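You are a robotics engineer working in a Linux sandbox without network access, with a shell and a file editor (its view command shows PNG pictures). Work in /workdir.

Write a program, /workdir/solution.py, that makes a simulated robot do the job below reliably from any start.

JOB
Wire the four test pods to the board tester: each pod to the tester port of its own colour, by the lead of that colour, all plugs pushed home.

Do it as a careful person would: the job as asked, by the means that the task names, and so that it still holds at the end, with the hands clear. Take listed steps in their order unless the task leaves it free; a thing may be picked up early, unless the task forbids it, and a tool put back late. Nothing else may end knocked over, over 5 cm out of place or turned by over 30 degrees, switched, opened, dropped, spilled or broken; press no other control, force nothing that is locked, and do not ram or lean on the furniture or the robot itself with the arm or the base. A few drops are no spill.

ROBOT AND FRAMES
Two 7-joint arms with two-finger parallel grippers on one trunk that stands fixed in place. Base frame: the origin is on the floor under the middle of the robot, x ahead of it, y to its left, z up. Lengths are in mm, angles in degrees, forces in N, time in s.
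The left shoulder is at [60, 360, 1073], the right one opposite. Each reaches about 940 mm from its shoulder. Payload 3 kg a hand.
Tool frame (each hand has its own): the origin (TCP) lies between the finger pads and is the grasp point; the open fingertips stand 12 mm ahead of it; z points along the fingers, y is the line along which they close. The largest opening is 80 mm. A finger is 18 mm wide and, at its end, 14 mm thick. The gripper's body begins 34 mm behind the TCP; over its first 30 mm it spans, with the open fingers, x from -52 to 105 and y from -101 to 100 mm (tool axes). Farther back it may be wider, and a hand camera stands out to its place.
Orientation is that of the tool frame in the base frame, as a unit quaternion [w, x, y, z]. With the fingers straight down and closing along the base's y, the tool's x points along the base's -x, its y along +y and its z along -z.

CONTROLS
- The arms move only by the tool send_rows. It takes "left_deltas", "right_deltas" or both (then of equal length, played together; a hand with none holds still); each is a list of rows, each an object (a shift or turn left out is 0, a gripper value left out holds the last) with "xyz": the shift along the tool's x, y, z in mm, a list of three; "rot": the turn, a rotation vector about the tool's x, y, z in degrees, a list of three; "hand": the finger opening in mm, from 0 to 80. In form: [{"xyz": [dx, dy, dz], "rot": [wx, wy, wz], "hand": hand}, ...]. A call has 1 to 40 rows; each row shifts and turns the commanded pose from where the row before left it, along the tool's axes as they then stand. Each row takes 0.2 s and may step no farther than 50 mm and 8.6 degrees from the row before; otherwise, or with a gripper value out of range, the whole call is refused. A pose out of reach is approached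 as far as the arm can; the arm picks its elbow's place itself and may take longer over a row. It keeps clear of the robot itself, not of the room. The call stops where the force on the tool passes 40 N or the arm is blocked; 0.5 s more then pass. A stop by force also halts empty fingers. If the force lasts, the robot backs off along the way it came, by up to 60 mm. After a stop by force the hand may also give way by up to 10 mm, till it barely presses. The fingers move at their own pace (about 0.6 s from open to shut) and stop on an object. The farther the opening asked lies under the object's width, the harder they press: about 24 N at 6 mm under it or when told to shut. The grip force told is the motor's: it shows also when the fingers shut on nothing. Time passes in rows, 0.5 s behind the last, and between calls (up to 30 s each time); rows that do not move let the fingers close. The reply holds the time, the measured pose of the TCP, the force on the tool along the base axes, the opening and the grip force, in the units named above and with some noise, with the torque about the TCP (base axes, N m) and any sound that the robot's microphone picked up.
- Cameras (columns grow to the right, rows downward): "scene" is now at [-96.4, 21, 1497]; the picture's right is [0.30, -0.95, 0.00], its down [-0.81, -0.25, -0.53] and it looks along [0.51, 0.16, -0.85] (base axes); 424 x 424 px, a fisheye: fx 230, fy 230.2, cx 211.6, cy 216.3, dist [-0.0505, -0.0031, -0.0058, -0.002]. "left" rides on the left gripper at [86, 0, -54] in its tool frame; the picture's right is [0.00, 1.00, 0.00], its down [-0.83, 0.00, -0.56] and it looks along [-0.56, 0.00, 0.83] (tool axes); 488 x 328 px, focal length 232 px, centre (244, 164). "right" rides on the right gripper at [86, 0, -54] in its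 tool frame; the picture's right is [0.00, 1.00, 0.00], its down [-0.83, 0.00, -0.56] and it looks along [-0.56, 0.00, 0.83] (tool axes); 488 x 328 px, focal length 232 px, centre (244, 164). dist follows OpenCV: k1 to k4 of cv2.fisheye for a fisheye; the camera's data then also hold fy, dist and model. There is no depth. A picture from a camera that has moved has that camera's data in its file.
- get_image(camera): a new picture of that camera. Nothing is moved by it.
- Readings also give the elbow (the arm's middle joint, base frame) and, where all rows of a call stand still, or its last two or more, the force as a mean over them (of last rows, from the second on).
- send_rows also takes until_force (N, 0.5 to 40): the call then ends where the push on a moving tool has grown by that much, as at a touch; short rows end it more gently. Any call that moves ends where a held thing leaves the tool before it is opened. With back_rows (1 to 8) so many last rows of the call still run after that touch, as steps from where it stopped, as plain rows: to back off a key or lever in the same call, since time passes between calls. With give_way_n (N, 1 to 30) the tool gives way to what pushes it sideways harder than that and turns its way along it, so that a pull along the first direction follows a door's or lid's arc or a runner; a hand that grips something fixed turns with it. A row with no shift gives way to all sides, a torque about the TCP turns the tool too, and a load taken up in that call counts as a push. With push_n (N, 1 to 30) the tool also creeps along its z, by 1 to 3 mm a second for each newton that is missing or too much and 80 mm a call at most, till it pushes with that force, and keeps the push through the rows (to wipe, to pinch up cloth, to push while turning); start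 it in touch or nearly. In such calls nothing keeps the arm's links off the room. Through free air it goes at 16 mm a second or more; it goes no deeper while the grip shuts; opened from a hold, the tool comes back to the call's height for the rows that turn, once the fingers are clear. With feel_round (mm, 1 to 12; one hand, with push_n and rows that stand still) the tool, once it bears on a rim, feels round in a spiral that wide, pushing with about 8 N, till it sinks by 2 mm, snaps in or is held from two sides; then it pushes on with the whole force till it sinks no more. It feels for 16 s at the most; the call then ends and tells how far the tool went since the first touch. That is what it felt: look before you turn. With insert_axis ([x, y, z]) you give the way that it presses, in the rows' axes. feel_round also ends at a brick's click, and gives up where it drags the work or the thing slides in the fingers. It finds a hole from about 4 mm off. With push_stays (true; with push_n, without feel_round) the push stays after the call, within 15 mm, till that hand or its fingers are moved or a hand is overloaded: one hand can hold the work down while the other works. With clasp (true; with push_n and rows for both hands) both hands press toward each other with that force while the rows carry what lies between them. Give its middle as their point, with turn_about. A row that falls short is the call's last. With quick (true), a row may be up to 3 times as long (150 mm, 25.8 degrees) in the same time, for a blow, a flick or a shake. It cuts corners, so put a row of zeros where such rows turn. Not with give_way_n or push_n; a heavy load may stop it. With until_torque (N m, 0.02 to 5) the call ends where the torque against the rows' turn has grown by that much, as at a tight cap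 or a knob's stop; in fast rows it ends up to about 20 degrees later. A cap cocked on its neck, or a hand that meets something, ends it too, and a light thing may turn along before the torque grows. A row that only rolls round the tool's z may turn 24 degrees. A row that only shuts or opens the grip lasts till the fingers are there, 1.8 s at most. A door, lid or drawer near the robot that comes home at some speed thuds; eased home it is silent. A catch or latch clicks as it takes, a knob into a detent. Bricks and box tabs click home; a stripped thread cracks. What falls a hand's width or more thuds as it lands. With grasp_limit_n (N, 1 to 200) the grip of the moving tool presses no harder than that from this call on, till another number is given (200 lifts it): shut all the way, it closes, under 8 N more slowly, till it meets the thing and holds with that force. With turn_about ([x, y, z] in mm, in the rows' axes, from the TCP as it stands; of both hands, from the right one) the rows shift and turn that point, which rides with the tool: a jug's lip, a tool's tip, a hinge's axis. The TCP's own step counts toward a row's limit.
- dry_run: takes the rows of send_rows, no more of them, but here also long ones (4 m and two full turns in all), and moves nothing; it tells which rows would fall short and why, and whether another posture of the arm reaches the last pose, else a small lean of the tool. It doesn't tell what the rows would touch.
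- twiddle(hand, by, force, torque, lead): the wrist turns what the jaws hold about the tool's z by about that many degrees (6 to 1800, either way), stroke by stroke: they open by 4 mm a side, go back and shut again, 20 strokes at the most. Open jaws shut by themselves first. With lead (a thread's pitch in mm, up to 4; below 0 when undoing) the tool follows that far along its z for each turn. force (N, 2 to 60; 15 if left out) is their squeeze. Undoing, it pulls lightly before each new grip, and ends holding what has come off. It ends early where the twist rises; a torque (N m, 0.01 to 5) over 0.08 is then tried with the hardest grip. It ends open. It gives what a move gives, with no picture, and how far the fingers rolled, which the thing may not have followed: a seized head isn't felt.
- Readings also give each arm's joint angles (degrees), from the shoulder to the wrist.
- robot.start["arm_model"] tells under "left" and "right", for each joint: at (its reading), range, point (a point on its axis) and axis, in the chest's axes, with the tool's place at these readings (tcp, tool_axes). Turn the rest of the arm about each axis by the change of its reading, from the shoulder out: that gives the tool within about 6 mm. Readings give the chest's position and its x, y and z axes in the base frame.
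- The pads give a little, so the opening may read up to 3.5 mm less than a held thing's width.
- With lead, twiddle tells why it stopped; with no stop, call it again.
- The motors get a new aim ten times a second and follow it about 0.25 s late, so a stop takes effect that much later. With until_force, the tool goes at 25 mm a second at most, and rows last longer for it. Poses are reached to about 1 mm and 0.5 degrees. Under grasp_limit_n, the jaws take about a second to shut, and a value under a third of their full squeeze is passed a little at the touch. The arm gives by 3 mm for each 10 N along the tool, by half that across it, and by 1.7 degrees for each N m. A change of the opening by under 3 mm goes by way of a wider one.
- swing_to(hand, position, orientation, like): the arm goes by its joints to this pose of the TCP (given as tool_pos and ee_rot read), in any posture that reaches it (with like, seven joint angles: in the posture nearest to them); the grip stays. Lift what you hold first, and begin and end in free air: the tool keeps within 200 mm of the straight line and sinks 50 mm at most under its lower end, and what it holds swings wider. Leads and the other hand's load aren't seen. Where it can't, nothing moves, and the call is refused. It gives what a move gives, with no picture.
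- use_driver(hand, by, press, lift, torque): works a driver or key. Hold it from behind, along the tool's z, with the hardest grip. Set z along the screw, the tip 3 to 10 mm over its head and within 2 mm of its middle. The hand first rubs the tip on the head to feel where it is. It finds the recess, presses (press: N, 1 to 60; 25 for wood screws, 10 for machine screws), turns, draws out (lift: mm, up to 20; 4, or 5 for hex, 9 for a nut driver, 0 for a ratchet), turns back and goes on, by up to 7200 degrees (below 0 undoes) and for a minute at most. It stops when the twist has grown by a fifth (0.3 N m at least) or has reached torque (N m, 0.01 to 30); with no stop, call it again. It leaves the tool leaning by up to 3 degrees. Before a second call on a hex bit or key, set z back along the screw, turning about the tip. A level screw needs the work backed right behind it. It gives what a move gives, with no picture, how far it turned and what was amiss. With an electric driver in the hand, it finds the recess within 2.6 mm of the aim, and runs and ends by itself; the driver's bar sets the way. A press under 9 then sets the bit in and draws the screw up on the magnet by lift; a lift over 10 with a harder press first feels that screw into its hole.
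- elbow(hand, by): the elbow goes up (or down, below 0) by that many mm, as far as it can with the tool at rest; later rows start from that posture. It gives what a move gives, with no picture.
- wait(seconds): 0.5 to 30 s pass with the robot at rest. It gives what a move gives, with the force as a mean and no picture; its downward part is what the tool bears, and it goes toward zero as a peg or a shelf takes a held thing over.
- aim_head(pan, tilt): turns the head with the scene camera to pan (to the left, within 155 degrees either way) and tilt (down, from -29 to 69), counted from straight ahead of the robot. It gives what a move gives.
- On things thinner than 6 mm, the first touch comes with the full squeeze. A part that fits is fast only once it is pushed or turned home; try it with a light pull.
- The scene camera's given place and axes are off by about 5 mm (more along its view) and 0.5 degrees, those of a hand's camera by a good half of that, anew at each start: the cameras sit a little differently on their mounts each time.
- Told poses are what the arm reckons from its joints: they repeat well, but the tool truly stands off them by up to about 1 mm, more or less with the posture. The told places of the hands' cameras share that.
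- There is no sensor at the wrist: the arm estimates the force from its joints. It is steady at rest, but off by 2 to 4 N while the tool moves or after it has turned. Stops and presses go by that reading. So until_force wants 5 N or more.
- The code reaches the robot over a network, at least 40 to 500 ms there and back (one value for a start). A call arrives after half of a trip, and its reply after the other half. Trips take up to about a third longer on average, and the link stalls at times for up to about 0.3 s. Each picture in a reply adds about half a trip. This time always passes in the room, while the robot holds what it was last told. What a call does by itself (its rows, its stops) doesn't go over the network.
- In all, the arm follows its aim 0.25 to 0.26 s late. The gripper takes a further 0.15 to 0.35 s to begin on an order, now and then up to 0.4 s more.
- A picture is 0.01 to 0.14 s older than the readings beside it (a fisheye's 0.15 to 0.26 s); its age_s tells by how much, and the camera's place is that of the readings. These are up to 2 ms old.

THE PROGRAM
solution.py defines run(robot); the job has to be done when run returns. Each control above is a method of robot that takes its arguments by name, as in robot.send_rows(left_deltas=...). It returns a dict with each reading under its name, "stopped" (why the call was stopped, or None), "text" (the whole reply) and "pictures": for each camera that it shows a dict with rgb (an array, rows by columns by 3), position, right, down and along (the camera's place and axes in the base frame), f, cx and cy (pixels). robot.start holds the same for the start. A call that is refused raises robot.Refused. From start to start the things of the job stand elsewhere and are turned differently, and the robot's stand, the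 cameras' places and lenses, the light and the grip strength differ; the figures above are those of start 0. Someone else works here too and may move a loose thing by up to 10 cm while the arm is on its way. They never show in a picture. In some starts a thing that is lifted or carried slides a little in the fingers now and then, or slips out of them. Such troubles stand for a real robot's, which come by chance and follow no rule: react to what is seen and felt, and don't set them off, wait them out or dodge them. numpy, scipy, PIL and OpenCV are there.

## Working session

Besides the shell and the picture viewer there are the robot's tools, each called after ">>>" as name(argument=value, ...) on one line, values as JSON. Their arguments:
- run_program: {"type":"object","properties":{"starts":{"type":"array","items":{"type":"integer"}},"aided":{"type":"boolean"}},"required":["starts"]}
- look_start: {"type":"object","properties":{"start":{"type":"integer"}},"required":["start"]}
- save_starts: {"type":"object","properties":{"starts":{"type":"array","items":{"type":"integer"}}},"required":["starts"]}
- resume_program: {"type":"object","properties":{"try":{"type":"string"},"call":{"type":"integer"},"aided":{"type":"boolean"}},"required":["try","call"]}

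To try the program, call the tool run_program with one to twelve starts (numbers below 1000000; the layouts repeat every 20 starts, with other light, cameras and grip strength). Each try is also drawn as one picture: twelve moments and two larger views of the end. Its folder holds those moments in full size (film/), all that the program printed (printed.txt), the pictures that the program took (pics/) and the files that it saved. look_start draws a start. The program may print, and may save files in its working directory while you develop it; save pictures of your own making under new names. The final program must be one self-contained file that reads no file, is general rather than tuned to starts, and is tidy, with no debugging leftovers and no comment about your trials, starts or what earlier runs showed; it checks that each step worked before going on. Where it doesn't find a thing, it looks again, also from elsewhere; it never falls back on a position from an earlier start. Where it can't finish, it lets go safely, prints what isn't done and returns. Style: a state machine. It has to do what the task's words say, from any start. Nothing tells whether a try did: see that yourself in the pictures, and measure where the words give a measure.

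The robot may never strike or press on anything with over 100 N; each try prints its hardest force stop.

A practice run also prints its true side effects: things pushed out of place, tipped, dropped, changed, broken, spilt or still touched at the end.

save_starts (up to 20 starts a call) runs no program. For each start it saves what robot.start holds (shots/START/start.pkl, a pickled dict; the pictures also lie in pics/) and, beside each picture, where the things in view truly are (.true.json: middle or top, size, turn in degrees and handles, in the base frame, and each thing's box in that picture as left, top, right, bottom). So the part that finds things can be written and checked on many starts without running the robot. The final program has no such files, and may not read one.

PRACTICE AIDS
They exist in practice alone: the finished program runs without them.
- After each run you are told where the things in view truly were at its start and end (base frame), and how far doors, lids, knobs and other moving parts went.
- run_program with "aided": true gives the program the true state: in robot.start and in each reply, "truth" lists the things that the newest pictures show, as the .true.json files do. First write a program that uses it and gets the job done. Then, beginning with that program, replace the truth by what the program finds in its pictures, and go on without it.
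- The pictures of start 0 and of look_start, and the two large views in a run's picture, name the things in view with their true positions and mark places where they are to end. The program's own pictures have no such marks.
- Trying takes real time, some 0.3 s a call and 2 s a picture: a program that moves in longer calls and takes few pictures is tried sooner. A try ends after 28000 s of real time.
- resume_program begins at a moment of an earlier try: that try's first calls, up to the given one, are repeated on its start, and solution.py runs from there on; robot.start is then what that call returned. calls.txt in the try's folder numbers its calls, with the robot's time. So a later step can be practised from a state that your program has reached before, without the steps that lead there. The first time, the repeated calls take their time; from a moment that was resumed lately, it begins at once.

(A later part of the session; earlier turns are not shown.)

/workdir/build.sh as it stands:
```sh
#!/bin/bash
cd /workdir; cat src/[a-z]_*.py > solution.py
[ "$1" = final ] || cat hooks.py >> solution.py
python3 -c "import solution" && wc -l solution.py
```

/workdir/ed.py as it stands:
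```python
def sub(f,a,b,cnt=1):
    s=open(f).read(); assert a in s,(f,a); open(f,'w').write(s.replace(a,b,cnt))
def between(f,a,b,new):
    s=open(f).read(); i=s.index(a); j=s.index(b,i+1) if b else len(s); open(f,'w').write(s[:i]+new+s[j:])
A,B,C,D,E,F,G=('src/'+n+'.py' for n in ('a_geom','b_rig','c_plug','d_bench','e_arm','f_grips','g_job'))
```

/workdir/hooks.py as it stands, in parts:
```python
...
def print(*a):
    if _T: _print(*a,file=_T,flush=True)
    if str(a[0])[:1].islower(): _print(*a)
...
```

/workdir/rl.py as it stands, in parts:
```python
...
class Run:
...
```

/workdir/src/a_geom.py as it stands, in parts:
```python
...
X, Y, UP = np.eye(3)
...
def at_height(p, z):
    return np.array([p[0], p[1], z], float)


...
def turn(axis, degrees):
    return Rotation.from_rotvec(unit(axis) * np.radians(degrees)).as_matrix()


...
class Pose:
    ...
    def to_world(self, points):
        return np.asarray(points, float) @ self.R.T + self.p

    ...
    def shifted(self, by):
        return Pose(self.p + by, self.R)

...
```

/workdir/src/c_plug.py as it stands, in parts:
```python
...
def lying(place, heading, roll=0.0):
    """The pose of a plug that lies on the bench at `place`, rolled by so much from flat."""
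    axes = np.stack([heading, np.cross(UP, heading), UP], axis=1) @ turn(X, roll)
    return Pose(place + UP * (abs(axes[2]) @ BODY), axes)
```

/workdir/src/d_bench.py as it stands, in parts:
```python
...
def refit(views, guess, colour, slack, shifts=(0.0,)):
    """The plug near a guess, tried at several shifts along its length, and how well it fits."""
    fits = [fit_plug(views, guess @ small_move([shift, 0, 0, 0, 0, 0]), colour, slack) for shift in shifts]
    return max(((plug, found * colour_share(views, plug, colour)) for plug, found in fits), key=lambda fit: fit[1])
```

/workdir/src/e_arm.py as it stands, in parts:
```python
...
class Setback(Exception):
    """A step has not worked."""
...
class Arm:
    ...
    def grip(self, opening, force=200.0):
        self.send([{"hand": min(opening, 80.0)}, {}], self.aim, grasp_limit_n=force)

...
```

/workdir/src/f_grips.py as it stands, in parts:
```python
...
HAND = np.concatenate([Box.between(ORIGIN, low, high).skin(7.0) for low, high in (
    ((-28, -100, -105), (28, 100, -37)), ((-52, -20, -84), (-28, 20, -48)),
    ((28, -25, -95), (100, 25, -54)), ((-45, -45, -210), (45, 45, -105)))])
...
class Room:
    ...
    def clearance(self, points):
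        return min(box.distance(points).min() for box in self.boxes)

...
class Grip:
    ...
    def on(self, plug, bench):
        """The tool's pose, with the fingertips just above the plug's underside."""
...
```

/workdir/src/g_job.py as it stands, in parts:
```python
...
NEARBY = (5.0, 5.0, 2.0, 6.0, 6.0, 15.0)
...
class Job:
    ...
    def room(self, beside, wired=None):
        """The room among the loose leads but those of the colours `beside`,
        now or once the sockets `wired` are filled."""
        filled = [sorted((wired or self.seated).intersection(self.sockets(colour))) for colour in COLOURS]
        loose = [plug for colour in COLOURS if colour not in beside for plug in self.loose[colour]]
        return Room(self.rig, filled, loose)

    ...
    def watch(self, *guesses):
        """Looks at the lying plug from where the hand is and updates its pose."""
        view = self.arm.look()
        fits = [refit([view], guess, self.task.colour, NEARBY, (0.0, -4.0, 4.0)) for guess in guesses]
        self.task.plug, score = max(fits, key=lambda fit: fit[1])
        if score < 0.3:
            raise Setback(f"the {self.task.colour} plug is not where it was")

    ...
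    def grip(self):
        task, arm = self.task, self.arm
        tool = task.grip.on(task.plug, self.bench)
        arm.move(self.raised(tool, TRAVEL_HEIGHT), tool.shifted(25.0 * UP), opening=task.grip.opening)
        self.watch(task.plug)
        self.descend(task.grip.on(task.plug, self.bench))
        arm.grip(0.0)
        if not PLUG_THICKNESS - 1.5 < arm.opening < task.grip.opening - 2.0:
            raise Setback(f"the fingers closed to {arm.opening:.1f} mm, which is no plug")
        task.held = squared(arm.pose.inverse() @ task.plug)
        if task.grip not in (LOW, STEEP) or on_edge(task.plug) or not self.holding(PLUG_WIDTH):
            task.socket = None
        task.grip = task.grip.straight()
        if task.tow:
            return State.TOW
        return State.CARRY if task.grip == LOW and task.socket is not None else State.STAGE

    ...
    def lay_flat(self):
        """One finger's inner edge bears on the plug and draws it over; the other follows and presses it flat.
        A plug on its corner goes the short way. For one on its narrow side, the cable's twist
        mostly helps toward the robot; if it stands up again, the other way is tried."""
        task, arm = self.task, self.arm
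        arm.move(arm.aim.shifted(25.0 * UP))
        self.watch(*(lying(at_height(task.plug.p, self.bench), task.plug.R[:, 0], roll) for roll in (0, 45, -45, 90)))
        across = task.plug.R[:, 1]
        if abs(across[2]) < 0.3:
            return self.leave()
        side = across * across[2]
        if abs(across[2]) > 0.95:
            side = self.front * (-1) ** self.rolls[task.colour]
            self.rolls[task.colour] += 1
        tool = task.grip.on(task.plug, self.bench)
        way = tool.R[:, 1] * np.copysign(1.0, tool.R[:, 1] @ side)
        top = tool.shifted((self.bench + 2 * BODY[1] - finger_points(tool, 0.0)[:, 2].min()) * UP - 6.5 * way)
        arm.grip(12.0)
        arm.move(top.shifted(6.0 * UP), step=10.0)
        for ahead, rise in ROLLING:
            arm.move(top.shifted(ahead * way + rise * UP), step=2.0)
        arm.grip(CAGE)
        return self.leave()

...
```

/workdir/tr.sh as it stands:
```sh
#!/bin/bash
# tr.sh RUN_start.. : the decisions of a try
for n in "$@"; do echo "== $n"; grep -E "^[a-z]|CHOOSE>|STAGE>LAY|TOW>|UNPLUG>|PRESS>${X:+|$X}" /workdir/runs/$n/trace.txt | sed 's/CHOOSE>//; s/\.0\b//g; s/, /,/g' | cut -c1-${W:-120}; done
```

```bash
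cd /workdir && X='watch' ./tr.sh 051_start168 | sed -n '/INSERT at/,$p' | head -48; grep -n -B6 -A3 "40 N" runs/051_start174/trace.txt runs/051_start165/trace.txt | cut -c14-200 | head -40
```

```text
injected slip in INSERT at [50,-3,68] w 10.5
insert: a move ended early: the held thing left the tool
STAGE>LAY_FLAT #251 p62 t416 yellow None [104,-160,5.5] [60,0,0] (50,0) 
   watch p63 [0,0.01,0.01,0] [108.2,-160.2,8.6] [61,0,-45] err[-16.8,-4.8,-6.6] tilt 90
lay_flat: the yellow plug is not where it was
GRIP #266 p66 t434 yellow 5 [124.8,-161,5.1] [16,-1,7] (30,0) 
   watch p67 [0.69] [125.2,-160,6.8] [16,-2,14] err[-1.7,-1.6,-2.9] tilt 90
STAGE>LAY_FLAT #275 p67 t452 yellow None [104,-160,5.5] [46,0,0] (30,0) 
   watch p68 [0.1,0.09,0.06,0.12] [106.4,-163,9.2] [38,-1,89] err[0.6,0.2,-1.6] tilt 92
lay_flat: the yellow plug is not where it was
GRIP #290 p71 t469 yellow 5 [104.6,-163.3,7.9] [13,1,90] (30,0) 
   watch p72 [0.85] [104.6,-164.3,9.5] [13,0,90] err[0.6,0.5,0] tilt 92
STAGE>LAY_FLAT #299 p72 t486 yellow None [104,-160,5.5] [43,0,0] (30,0) 
   watch p73 [0.11,0.09,0.07,0.1] [100.4,-156.9,5.4] [34,0,0] err[-5,0.8,-2.6] tilt 90
lay_flat: the yellow plug is not where it was
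GRIP #314 p76 t503 yellow 5 [101.7,-161.5,7.3] [11,-0,90] (30,0) 
   watch p77 [0.83] [101.4,-162.2,9.3] [12,-1,90] err[0.4,1.3,1.1] tilt 90
STAGE>LAY_FLAT #323 p77 t520 yellow None [100.9,-160.3,5.5] [42,0,0] (30,0) 
   watch p78 [0.12,0.11,0.08,0.11] [98.8,-155.9,5.5] [28,0,0] err[-5.8,-0.4,-3.4] tilt 90
lay_flat: the yellow plug is not where it was
GRIP #338 p81 t537 yellow 5 [100.6,-160.4,7.5] [9,-1,90] (15,0) 
   watch p82 [0.75] [100.4,-161.4,9.9] [9,1,90] err[0.4,0.9,1.4] tilt 90
STAGE>LAY_FLAT #347 p82 t560 yellow None [92,-160,5.5] [54,0,0] (15,0) 
   watch p83 [0.14,0.12,0.11,0.05] [91.6,-157.6,5.4] [42,1,-0] err[-2.7,1.8,-3.5] tilt 91
lay_flat: the yellow plug is not where it was
GRIP #360 p86 t574 yellow 5 [90.7,-160.5,8.1] [12,0,90] (30,0) 
   watch p87 [0.82] [90.4,-161.2,10.1] [12,-1,90] err[0,1.1,1.4] tilt 91
STAGE>LAY_FLAT #369 p87 t591 yellow None [89.4,-159.5,5.5] [42,0,0] (30,0) 
   watch p88 [0.08,0.1,0.08,0.12] [88,-159.1,8.4] [34,2,89] err[-0.3,-0.6,-1.4] tilt 94
lay_flat: the yellow plug is not where it was
GRIP #384 p91 t608 yellow 5 [86.3,-159.3,8.1] [10,4,90] (30,0) 
   watch p92 [0.82] [86.2,-159.7,10.2] [10,8,90] err[-0.4,1.2,0.6] tilt 94
STAGE>LAY_FLAT #393 p92 t625 yellow None [85.7,-158,5.5] [40,0,0] (30,0) 
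   watch p93 [0.07,0.08,0.07,0.04] [82.7,-155.9,8.8] [34,-3,45] err[-5.3,0.3,-1] tilt 90
lay_flat: the yellow plug is not where it was
PUSH #407 p96 t642 yellow 5 [83.8,-159.8,7.9] [7,-1,90]  
   watch p97 [0.75] [84.7,-159.1,6.7] [7,1,89] err[-1.8,-2.3,-0.3] tilt 90
GRIP #422 p100 t666 yellow 5 [84.5,-137.8,8.3] [-6,-1,101] (15,0) 
   watch p101 [0.69] [84.6,-137.9,8.3] [-5,-1,102] err[-0.3,-0.6,0.1] tilt 90
STAGE>LAY_FLAT #431 p101 t684 yellow None [83.6,-136.9,5.5] [40,0,0] (15,0) 
   watch p102 [0.13,0.08,0.08,0.04] [84.6,-135.6,5.5] [27,0,0] err[-8.8,1,-3.5] tilt 92
lay_flat: the yellow plug is not where it was
GRIP #445 p105 t700 white 4 [-177.6,-167.9,4.6] [-92,-1,1] (50,0) 
   watch p106 [0.75] [-178.3,-167.8,5.1] [-92,0,-0] err[1.5,-0.4,0] tilt 90
GRIP #469 p112 t743 white 7 [154.1,-188.5,4.9] [80,-3,0] (30,0) 
   watch p113 [0.8] [153.9,-188.5,4.9] [80,-5,0] err[-0.5,0.1,-1.1] tilt 88
GRIP #499 p119 t794 yellow 5 [109.5,-120.5,7.6] [53,4,-5] (15,0) 
   watch p120 [0.65] [111,-122.8,9.8] [51,10,-14] err[-0.6,-0.5,-1.4] tilt 103
t174/trace.txt-276-   watch p148 [0.67] [234.4, -138.4, 6.4] [68.0, -1.0, -24.0] err[0.3, 0.1, -3.3] tilt 90
t174/trace.txt-277-   #661 ['until_force'] at [233.2, -137.6, 18.7] off [0.4, -0.3, 0.2] F [-1.0, -0.0, -1.0] w 25.2  
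t174/trace.txt-278-GRIP>STAGE #662 p148 t1065 
t174/trace.txt-279-   #665 ['until_force'] at [246.1, -120.1, 19.1] off [0.4, -0.9, 0.3] F [-0.0, 1.0, 1.0] w 18.9  
t174/trace.txt-280-STAGE>LAY_FLAT #666 p148 t1070 blue None [248.0, -120.0, 5.5] [68.0, 0.0, 0.0] (30.0, 0.0) 
t174/trace.txt-281-   watch p149 [0.46, 0.65, 0.69, 0.27] [248.1, -120.9, 9.1] [68.0, -2.0, -44.0] err[1.0, -0.0, -0.4] tilt 90
t174/trace.txt:282:   #675 [] at [239.7, -137.6, 25.9] off [1.0, 1.6, 2.2] F [1.0, 2.0, -0.0] w 11.8  stopped in row 3 (right hand): the force on the tool passed its limit at 40 N (the re
t174/trace.txt:283:lay_flat: a move ended early: stopped in row 3 (right hand): the force on the tool passed its limit at 40 N (the readings are from after the stop); the commanded pose i
t174/trace.txt-284-LAY_FLAT>RECOVER #675 p149 t1084 
t174/trace.txt-285-RECOVER>CHOOSE #680 p149 t1091 
t174/trace.txt-286-CHOOSE>GRIP #688 p152 t1099 blue 6 [248.6, -122.2, 5.5] [67.0, -2.0, -3.0] (30.0, 0.0) 

t165/trace.txt-235-   seat red -16.0 score 0.51 up -1.0 off [-0.7, 0.2] tilt [-0.9, -0.5] [(0, 803.0)]
t165/trace.txt-236-   seat white 16.0 score 0.47 up -0.6 off [-0.7, -1.2] tilt [0.1, 4.3] [(5, 803.0)]
t165/trace.txt-237-   seat yellow 48.0 score 0.4 up -1.4 off [-0.1, -1.0] tilt [-2.9, 4.7] [(5, 803.0)]
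t165/trace.txt-238-   seat blue 132.0 score 0.49 up -0.8 off [-0.3, 0.2] tilt [0.4, -2.8] [(1, 797.0)]
t165/trace.txt-239-   seat white 190.0 score 0.63 up -0.8 off [-0.5, 0.5] tilt [0.1, -2.0] []
t165/trace.txt-240-CHECK>PRESS #519 p133 t902 
t165/trace.txt:241:   #524 ['grasp_limit_n'] at [49.6, 5.8, 77.5] off [1.6, 0.4, 3.7] F [1.0, -3.0, 5.0] w 8.4  stopped in row 2 (right hand): the force on the tool passed its limit at 40
t165/trace.txt-242-   #525 ['until_force'] at [49.0, 6.8, 77.6] off [1.0, 1.4, 22.8] F [1.0, -4.0, 1.0] w 8.7  stopped in row 5 TOUCH
t165/trace.txt-243-PRESS>CHOOSE #530 p133 t924 
t165/trace.txt-244-CHOOSE>CHECK #530 p133 t924 
```

```bash
cd /workdir && cat > t7.py <<'E'
from rl import *
R=Run('051_start168'); b=R.rig.p[2]
for p,(x,y,h) in {63:(104,-160,60),68:(104,-160,46),73:(104,-160,43),78:(100.9,-160.3,42),83:(92,-160,54),88:(89.4,-159.5,42),93:(85.7,-158,40),102:(83.6,-136.9,40)}.items():
    pl=R.rig.to_world([x,y,0]); hd=R.rig.R@[np.sin(np.radians(h)),-np.cos(np.radians(h)),0]; o=[]
    t0=time.time()
    for sw in (0,-20,20,-40,40):
        f=max((refit([R.v[p]],lying(pl,turn(UP,sw)@hd,roll),'yellow',NEARBY,(0.,-4.,4.)) for roll in (0,45,-45,90)),key=lambda f:f[1])
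        o.append(f'{sw}:{f[1]:.2f}{R.pl(f[0]) if f[1]>.3 else ""}')
    print(p,round(time.time()-t0,1),*o)
E
python3 t7.py
```

```text
63 2.5 0:0.01 -20:0.00 20:0.01 -40:0.00 40:0.03
68 2.9 0:0.12 -20:0.78[104.7, -163.5, 8.2] [14.0, 3.0, 90.0] 20:0.06 -40:0.80[104.7, -163.5, 8.0] [14.0, 2.0, 90.0] 40:0.05
73 2.8 0:0.11 -20:0.76[101.9, -161.5, 8.0] [13.0, 1.0, 90.0] 20:0.07 -40:0.76[101.8, -161.4, 7.6] [12.0, 0.0, 90.0] 40:0.03
78 2.5 0:0.13 -20:0.75[100.5, -160.7, 7.9] [10.0, 0.0, 90.0] 20:0.05 -40:0.75[100.4, -160.5, 7.2] [9.0, -1.0, 90.0] 40:0.05
83 2.4 0:0.13 -20:0.21 20:0.03 -40:0.75[90.8, -160.7, 8.4] [12.0, 0.0, 89.0] 40:0.06
88 1.6 0:0.13 -20:0.54[86.1, -157.4, 8.4] [13.0, 13.0, 90.0] 20:0.07 -40:0.74[86.6, -159.7, 8.7] [10.0, 3.0, 90.0] 40:0.04
93 1.6 0:0.08 -20:0.63[83.8, -159.2, 7.6] [9.0, 5.0, 90.0] 20:0.06 -40:0.76[83.8, -159.9, 7.2] [7.0, -1.0, 90.0] 40:0.04
102 1.6 0:0.13 -20:0.57[86.5, -142.0, 8.4] [6.0, 10.0, 89.0] 20:0.04 -40:0.79[85.8, -142.5, 6.3] [1.0, -0.0, 91.0] 40:0.05
```

```bash
cd /workdir && cat > e10.py <<'E'
from ed import *
sub(G,'''        self.watch(*(lying(at_height(task.plug.p, self.bench), task.plug.R[:, 0], roll) for roll in (0, 45, -45, 90)))
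''','''        self.watch(*(lying(at_height(task.plug.p, self.bench), turn(UP, swing) @ task.plug.R[:, 0], roll)
                     for swing in (0, -30, 30) for roll in (0, 45, -45, 90)))
''')
sub(G,'''        tool = task.grip.on(task.plug, self.bench)
        way = tool.R''','''        tool = task.grip.on(task.plug, self.bench)
        if self.room([task.colour]).clearance(tool.shifted(8.0 * UP).to_world(HAND)) < 0.0:
            raise Setback(f"there is no room to roll the {task.colour} plug over")
        way = tool.R''')
E
python3 e10.py && ./build.sh; ./tr.sh 051_start174 | sed -n '/injected/,$p' | cut -c1-100 | head -75
```

```text
1708 solution.py
injected slip in CARRY at [47,-0,72] w 0
carry: a move ended early: the held thing left the tool
GRIP #134 p40 t226 yellow None [-198.3,-91.2,5.3] [-61,-1,-3] (30,0) towprep
TOW>STAGE #141 p41 t242 
GRIP #154 p44 t259 yellow None [50.3,-83.3,8.5] [112,-10,0] (30,15) prep
GRIP #171 p48 t291 yellow 1 [-222.4,-184,5.4] [-41,-2,1] (50,0) 
GRIP #195 p55 t329 yellow 5 [71,-165.1,6.4] [19,-4,-1] (30,-15) 
GRIP #215 p59 t356 yellow 5 [58,-175,6.2] [13,-3,-1] (30,0) 
injected slip in INSERT at [48,-2,58] w 16.6
insert: the plug has slipped out of the fingers
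GRIP #253 p66 t419 yellow 5 [35.4,-174.5,7.9] [-3,-12,0] (30,0) 
GRIP #282 p73 t468 white 4 [-57,-179.1,5.3] [-71,0,0] (50,0) 
GRIP #306 p80 t508 white 7 [260.2,-105.3,5.4] [56,-1,1] (30,0) 
GRIP #336 p87 t558 red 3 [113.8,-147.2,5] [88,-4,0] (30,0) 
GRIP #366 p94 t607 red 0 [-234,-133.4,5.3] [-48,-0,-1] (30,0) 
CHECK #388 p98 t646 
a blue plug has come out
PRESS>PRESS #408 p103 t674 
PRESS>CHOOSE #419 p103 t690 
UNPLUG #433 p110 t707 
UNPLUG>TOW #439 p110 t720 
TOW>STAGE #441 p110 t725 
GRIP #456 p113 t748 blue None [109.5,-90.9,6.3] [-109,-0,11] (30,-15) prep
GRIP #475 p117 t779 blue 6 [272.8,-185,5.2] [47,-2,-11] (50,0) 
STAGE>LAY_FLAT #484 p118 t794 blue None [272,-168,5.5] [61,0,0] (50,0) 
GRIP #505 p122 t824 blue 6 [269.8,-165.6,5.7] [52,-2,-7] (50,0) 
STAGE>LAY_FLAT #514 p123 t840 blue None [260,-160,5.5] [67,0,0] (50,0) 
GRIP #535 p127 t870 blue 6 [258.7,-160.5,5.7] [52,-1,-6] (50,0) 
STAGE>LAY_FLAT #544 p128 t886 blue None [248,-160,5.5] [67,0,0] (50,0) 
GRIP #565 p132 t916 blue 6 [250.5,-156.5,5.7] [50,-1,-6] (50,0) 
STAGE>LAY_FLAT #574 p133 t931 blue None [248,-144,5.5] [66,0,0] (50,0) 
GRIP #595 p137 t962 blue 6 [247.2,-145.4,5.7] [61,-1,-7] (50,0) 
STAGE>LAY_FLAT #604 p138 t977 blue None [236,-152,5.5] [61,0,0] (50,0) 
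GRIP #625 p142 t1007 blue 6 [235.7,-152.4,5.8] [58,-2,-9] (50,0) 
STAGE>LAY_FLAT #634 p143 t1023 blue None [236,-136,5.5] [73,0,0] (50,0) 
GRIP #657 p147 t1054 blue 6 [235.4,-138.7,5.7] [68,-3,-7] (30,0) 
STAGE>LAY_FLAT #666 p148 t1070 blue None [248,-120,5.5] [68,0,0] (30,0) 
lay_flat: a move ended early: stopped in row 3 (right hand): the force on the tool passed its limit 
GRIP #688 p152 t1099 blue 6 [248.6,-122.2,5.5] [67,-2,-3] (30,0) 
STAGE>LAY_FLAT #697 p153 t1115 blue None [236,-120,5.5] [67,0,0] (30,0) 
GRIP #719 p157 t1145 blue 6 [238,-122.9,5.7] [65,-1,-4] (30,0) 
STAGE>LAY_FLAT #728 p158 t1161 blue None [236,-136,5.5] [65,0,0] (30,0) 
GRIP #750 p162 t1190 blue 6 [235.9,-141.8,5.8] [61,-2,-7] (30,0) 
STAGE>LAY_FLAT #759 p163 t1206 blue None [236,-152,5.5] [61,0,0] (30,0) 
GRIP #780 p167 t1236 blue 6 [235.8,-158.5,5.8] [53,-2,-8] (50,0) 
STAGE>LAY_FLAT #789 p168 t1252 blue None [236,-144,5.5] [68,0,0] (50,0) 
PUSH #810 p172 t1282 blue 6 [235.1,-146.5,5.7] [64,-1,-8]  
GRIP #824 p176 t1303 blue 6 [228.8,-168.1,6] [63,-2,-12] (50,0) 
STAGE>LAY_FLAT #833 p177 t1318 blue None [236,-152,5.5] [63,0,0] (50,0) 
GRIP #855 p181 t1348 blue 6 [234.5,-153.9,5.8] [59,-2,-9] (30,0) 
STAGE>LAY_FLAT #864 p182 t1364 blue None [236,-144,5.5] [75,0,0] (30,0) 
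PUSH #883 p186 t1392 blue 6 [236,-149.1,5.8] [66,-2,-9]  
GRIP #897 p190 t1413 blue 6 [230.3,-170.2,6] [59,-2,-11] (50,0) 
STAGE>LAY_FLAT #906 p191 t1429 blue None [236,-152,5.5] [59,0,0] (50,0) 
GRIP #928 p195 t1459 blue 2 [-40.5,-122,7.3] [-57,-0,11] (30,0) 
STAGE>LAY_FLAT #937 p196 t1475 blue None [-40,-160,5.5] [-72,0,0] (30,0) 
GRIP #956 p200 t1502 blue 2 [-39.9,-161.9,7.4] [-69,0,12] (50,0) 
STAGE>LAY_FLAT #965 p201 t1518 blue None [-40,-144,5.5] [-68,0,0] (50,0) 
GRIP #986 p205 t1548 blue 2 [-39.9,-143.3,7.7] [-68,0,12] (50,0) 
GRIP #1011 p212 t1588 blue 6 [175,-120.9,6.1] [22,-0,-2] (15,0) 
GRIP #1029 p216 t1611 blue 6 [152.3,-156,7.5] [15,-6,-1] (30,0) 
CHECK #1051 p220 t1653 
```

```bash
cd /workdir && sed -n '/#475/,/#574/p' runs/051_start174/trace.txt | cut -c1-150 | grep -v loose; sed -n '/#928/,/#1011/p' runs/051_start174/trace.txt | cut -c1-150 | grep -v loose | head -30; grep -h -A2 "^STAGE>LAY" runs/04[6-8]_*/trace.txt | grep watch | cut -c1-110
```

```text
CHOOSE>GRIP #475 p117 t779 blue 6 [272.8, -185.0, 5.2] [47.0, -2.0, -11.0] (50.0, 0.0) 
   watch p118 [0.56] [272.0, -184.9, 5.0] [46.0, -1.0, -15.0] err[1.1, -0.6, -2.7] tilt 90
   #479 ['until_force'] at [268.5, -180.9, 15.8] off [-0.4, 1.4, -1.4] F [1.0, 1.0, 2.0] w 25.2  
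GRIP>STAGE #480 p118 t789 
   #483 ['until_force'] at [268.2, -165.5, 15.8] off [-0.3, 1.3, -1.1] F [-1.0, 1.0, 1.0] w 18.1  
STAGE>LAY_FLAT #484 p118 t794 blue None [272.0, -168.0, 5.5] [61.0, 0.0, 0.0] (50.0, 0.0) 
   watch p119 [0.48, 0.65, 0.67, 0.35] [273.0, -166.1, 7.5] [56.0, 3.0, -37.0] err[1.4, 0.8, -2.0] tilt 90
LAY_FLAT>CHOOSE #498 p119 t816 
CHOOSE>GRIP #505 p122 t824 blue 6 [269.8, -165.6, 5.7] [52.0, -2.0, -7.0] (50.0, 0.0) 
   watch p123 [0.63] [269.0, -165.9, 7.1] [52.0, -1.0, -21.0] err[1.5, -0.2, -2.6] tilt 90
   #509 ['until_force'] at [264.5, -162.7, 15.2] off [-1.2, 1.6, -1.3] F [2.0, 0.0, 1.0] w 25.2  
GRIP>STAGE #510 p123 t835 
   #513 ['until_force'] at [255.8, -157.9, 16.2] off [-0.4, 1.5, -1.0] F [-0.0, 0.0, -1.0] w 18.9  
STAGE>LAY_FLAT #514 p123 t840 blue None [260.0, -160.0, 5.5] [67.0, 0.0, 0.0] (50.0, 0.0) 
   watch p124 [0.39, 0.65, 0.68, 0.2] [260.3, -158.6, 8.1] [58.0, 4.0, -38.0] err[0.9, -0.0, -1.9] tilt 90
LAY_FLAT>CHOOSE #528 p124 t861 
CHOOSE>GRIP #535 p127 t870 blue 6 [258.7, -160.5, 5.7] [52.0, -1.0, -6.0] (50.0, 0.0) 
   watch p128 [0.61] [257.7, -160.6, 7.5] [52.0, -2.0, -19.0] err[0.7, -0.6, -2.2] tilt 90
   #539 ['until_force'] at [253.5, -157.4, 16.4] off [-0.7, 1.6, 0.0] F [2.0, -1.0, 0.0] w 24.8  
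GRIP>STAGE #540 p128 t880 
   #543 ['until_force'] at [243.6, -157.9, 16.6] off [-0.8, 1.9, 0.4] F [-0.0, 1.0, 0.0] w 19.1  
STAGE>LAY_FLAT #544 p128 t886 blue None [248.0, -160.0, 5.5] [67.0, 0.0, 0.0] (50.0, 0.0) 
   watch p129 [0.37, 0.65, 0.68, 0.19] [249.3, -158.3, 8.1] [58.0, 4.0, -39.0] err[1.0, 0.3, -1.6] tilt 90
LAY_FLAT>CHOOSE #558 p129 t907 
CHOOSE>GRIP #565 p132 t916 blue 6 [250.5, -156.5, 5.7] [50.0, -1.0, -6.0] (50.0, 0.0) 
   watch p133 [0.58] [249.8, -156.6, 7.4] [51.0, -1.0, -18.0] err[1.3, -0.3, -2.2] tilt 90
   #569 ['until_force'] at [246.1, -153.2, 16.0] off [-0.9, 2.0, 0.8] F [1.0, 0.0, 1.0] w 25.0  
GRIP>STAGE #570 p133 t926 
   #573 ['until_force'] at [242.8, -142.3, 16.1] off [-1.5, 1.6, 0.7] F [-1.0, 1.0, 0.0] w 19.1  
STAGE>LAY_FLAT #574 p133 t931 blue None [248.0, -144.0, 5.5] [66.0, 0.0, 0.0] (50.0, 0.0) 
CHOOSE>GRIP #928 p195 t1459 blue 2 [-40.5, -122.0, 7.3] [-57.0, -0.0, 11.0] (30.0, 0.0) 
   watch p196 [0.72] [-40.2, -121.9, 6.2] [-57.0, 0.0, 15.0] err[-0.8, 0.3, -2.4] tilt 90
   #932 ['until_force'] at [-39.0, -120.3, 18.1] off [-1.8, 0.2, 2.1] F [0.0, 0.0, -1.0] w 25.2  
GRIP>STAGE #933 p196 t1470 
   #936 ['until_force'] at [-38.4, -159.4, 19.2] off [-2.2, -0.6, 2.3] F [1.0, -1.0, 0.0] w 17.8  
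STAGE>LAY_FLAT #937 p196 t1475 blue None [-40.0, -160.0, 5.5] [-72.0, 0.0, 0.0] (30.0, 0.0) 
   watch p197 [0.47, 0.72, 0.69, 0.31] [-40.4, -160.4, 9.5] [-71.0, -2.0, 46.0] err[-0.6, 1.5, -0.1] tilt 90
LAY_FLAT>CHOOSE #949 p197 t1493 
CHOOSE>GRIP #956 p200 t1502 blue 2 [-39.9, -161.9, 7.4] [-69.0, 0.0, 12.0] (50.0, 0.0) 
   watch p201 [0.61] [-40.3, -162.1, 6.9] [-68.0, 0.0, 15.0] err[-0.6, 0.9, -1.9] tilt 90
   #960 ['until_force'] at [-36.1, -160.2, 15.7] off [-2.1, 0.1, 2.5] F [0.0, -1.0, -1.0] w 25.0  
GRIP>STAGE #961 p201 t1513 
   #964 ['until_force'] at [-36.2, -141.5, 15.7] off [-2.2, 0.2, 2.4] F [0.0, 1.0, 1.0] w 17.8  
STAGE>LAY_FLAT #965 p201 t1518 blue None [-40.0, -144.0, 5.5] [-68.0, 0.0, 0.0] (50.0, 0.0) 
   watch p202 [0.49, 0.69, 0.63, 0.21] [-40.4, -143.0, 8.7] [-68.0, 1.0, 45.0] err[0.2, 0.9, -0.5] tilt 90
LAY_FLAT>CHOOSE #979 p202 t1539 
CHOOSE>GRIP #986 p205 t1548 blue 2 [-39.9, -143.3, 7.7] [-68.0, 0.0, 12.0] (50.0, 0.0) 
   watch p206 [0.61] [-40.4, -143.2, 6.8] [-67.0, -0.0, 16.0] err[-0.7, 0.3, -1.9] tilt 90
   #991 ['until_force'] at [-36.0, -142.4, 16.3] off [0.4, -0.4, 0.2] F [-1.0, -0.0, 2.0] w 24.8  
GRIP>CARRY #992 p206 t1560 
   held p207 [0.4] tcp in plug [-5.1, -0.6, 10.0] lean 50.4 w 16.6 err[0.2, 1.5, 0.0] tilt 89
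   held p208 [0.62] tcp in plug [-5.1, -0.7, 10.6] lean 50.9 w 16.6 err[0.3, 1.8, 0.3] tilt 1
   aside 0.05
CARRY>INSERT #996 p208 t1569 
   held p209 [0.64] tcp in plug [-5.3, -0.6, 11.4] lean 51.1 w 16.6 err[0.4, 1.7, -1.0] tilt 1
   #999 ['until_force'] at [-48.9, -2.3, 53.9] off [1.0, 0.3, 2.1] F [1.0, 0.0, 3.0] w 16.4  
   #1000 ['push_n', 'feel_round', 'insert_axis'] at [-48.5, -2.2, 46.2] off  F [-1.0, 0.0, 1.0] w 16.4 snap stopped in row 2 (right hand): sank
INSERT>RELEASE #1000 p209 t1575 
RELEASE>CHOOSE #1003 p209 t1580 
CHOOSE>GRIP #1011 p212 t1588 blue 6 [175.0, -120.9, 6.1] [22.0, -0.0, -2.0] (15, 0) 
   watch p56 [0.18, 0.12, 0.18, 0.71] [-2.5, -169.8, 7.2] [48.0, -5.0, 91.0] 
   watch p61 [0.18, 0.21, 0.22, 0.77] [-16.6, -183.2, 9.2] [34.0, 12.0, 90.0] 
   watch p66 [0.2, 0.24, 0.2, 0.78] [-17.1, -182.2, 10.5] [32.0, 3.0, 90.0] 
   watch p71 [0.39, 0.24, 0.34, 0.01] [-11.0, -173.8, 5.9] [21.0, -2.0, 3.0] 
   watch p76 [0.15, 0.17, 0.16, 0.74] [-12.1, -170.9, 10.3] [26.0, 6.0, 91.0] 
   watch p81 [0.18, 0.21, 0.2, 0.77] [-29.0, -182.7, 8.5] [24.0, 3.0, 90.0] 
   watch p86 [0.17, 0.24, 0.19, 0.77] [-16.7, -184.3, 9.1] [20.0, 9.0, 91.0] 
   watch p91 [0.21, 0.21, 0.21, 0.75] [-15.4, -185.8, 9.7] [27.0, -4.0, 90.0] 
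   watch p87 [0.34, 0.22, 0.21, 0.78] [6.1, -137.3, 7.6] [51.0, -2.0, 89.0] 
   watch p92 [0.32, 0.21, 0.25, 0.8] [-16.7, -136.3, 11.3] [39.0, -1.0, 91.0] 
   watch p141 [0.39, 0.75, 0.65, 0.21] [-52.3, -128.2, 8.4] [-82.0, -1.0, 38.0] 
   watch p164 [0.37, 0.24, 0.17, 0.13] [-184.7, -139.4, 4.7] [-12.0, -1.0, 1.0] 
```

```bash
cd /workdir && ./build.sh && cp -r src bak/src_052
```

```text
1708 solution.py
```

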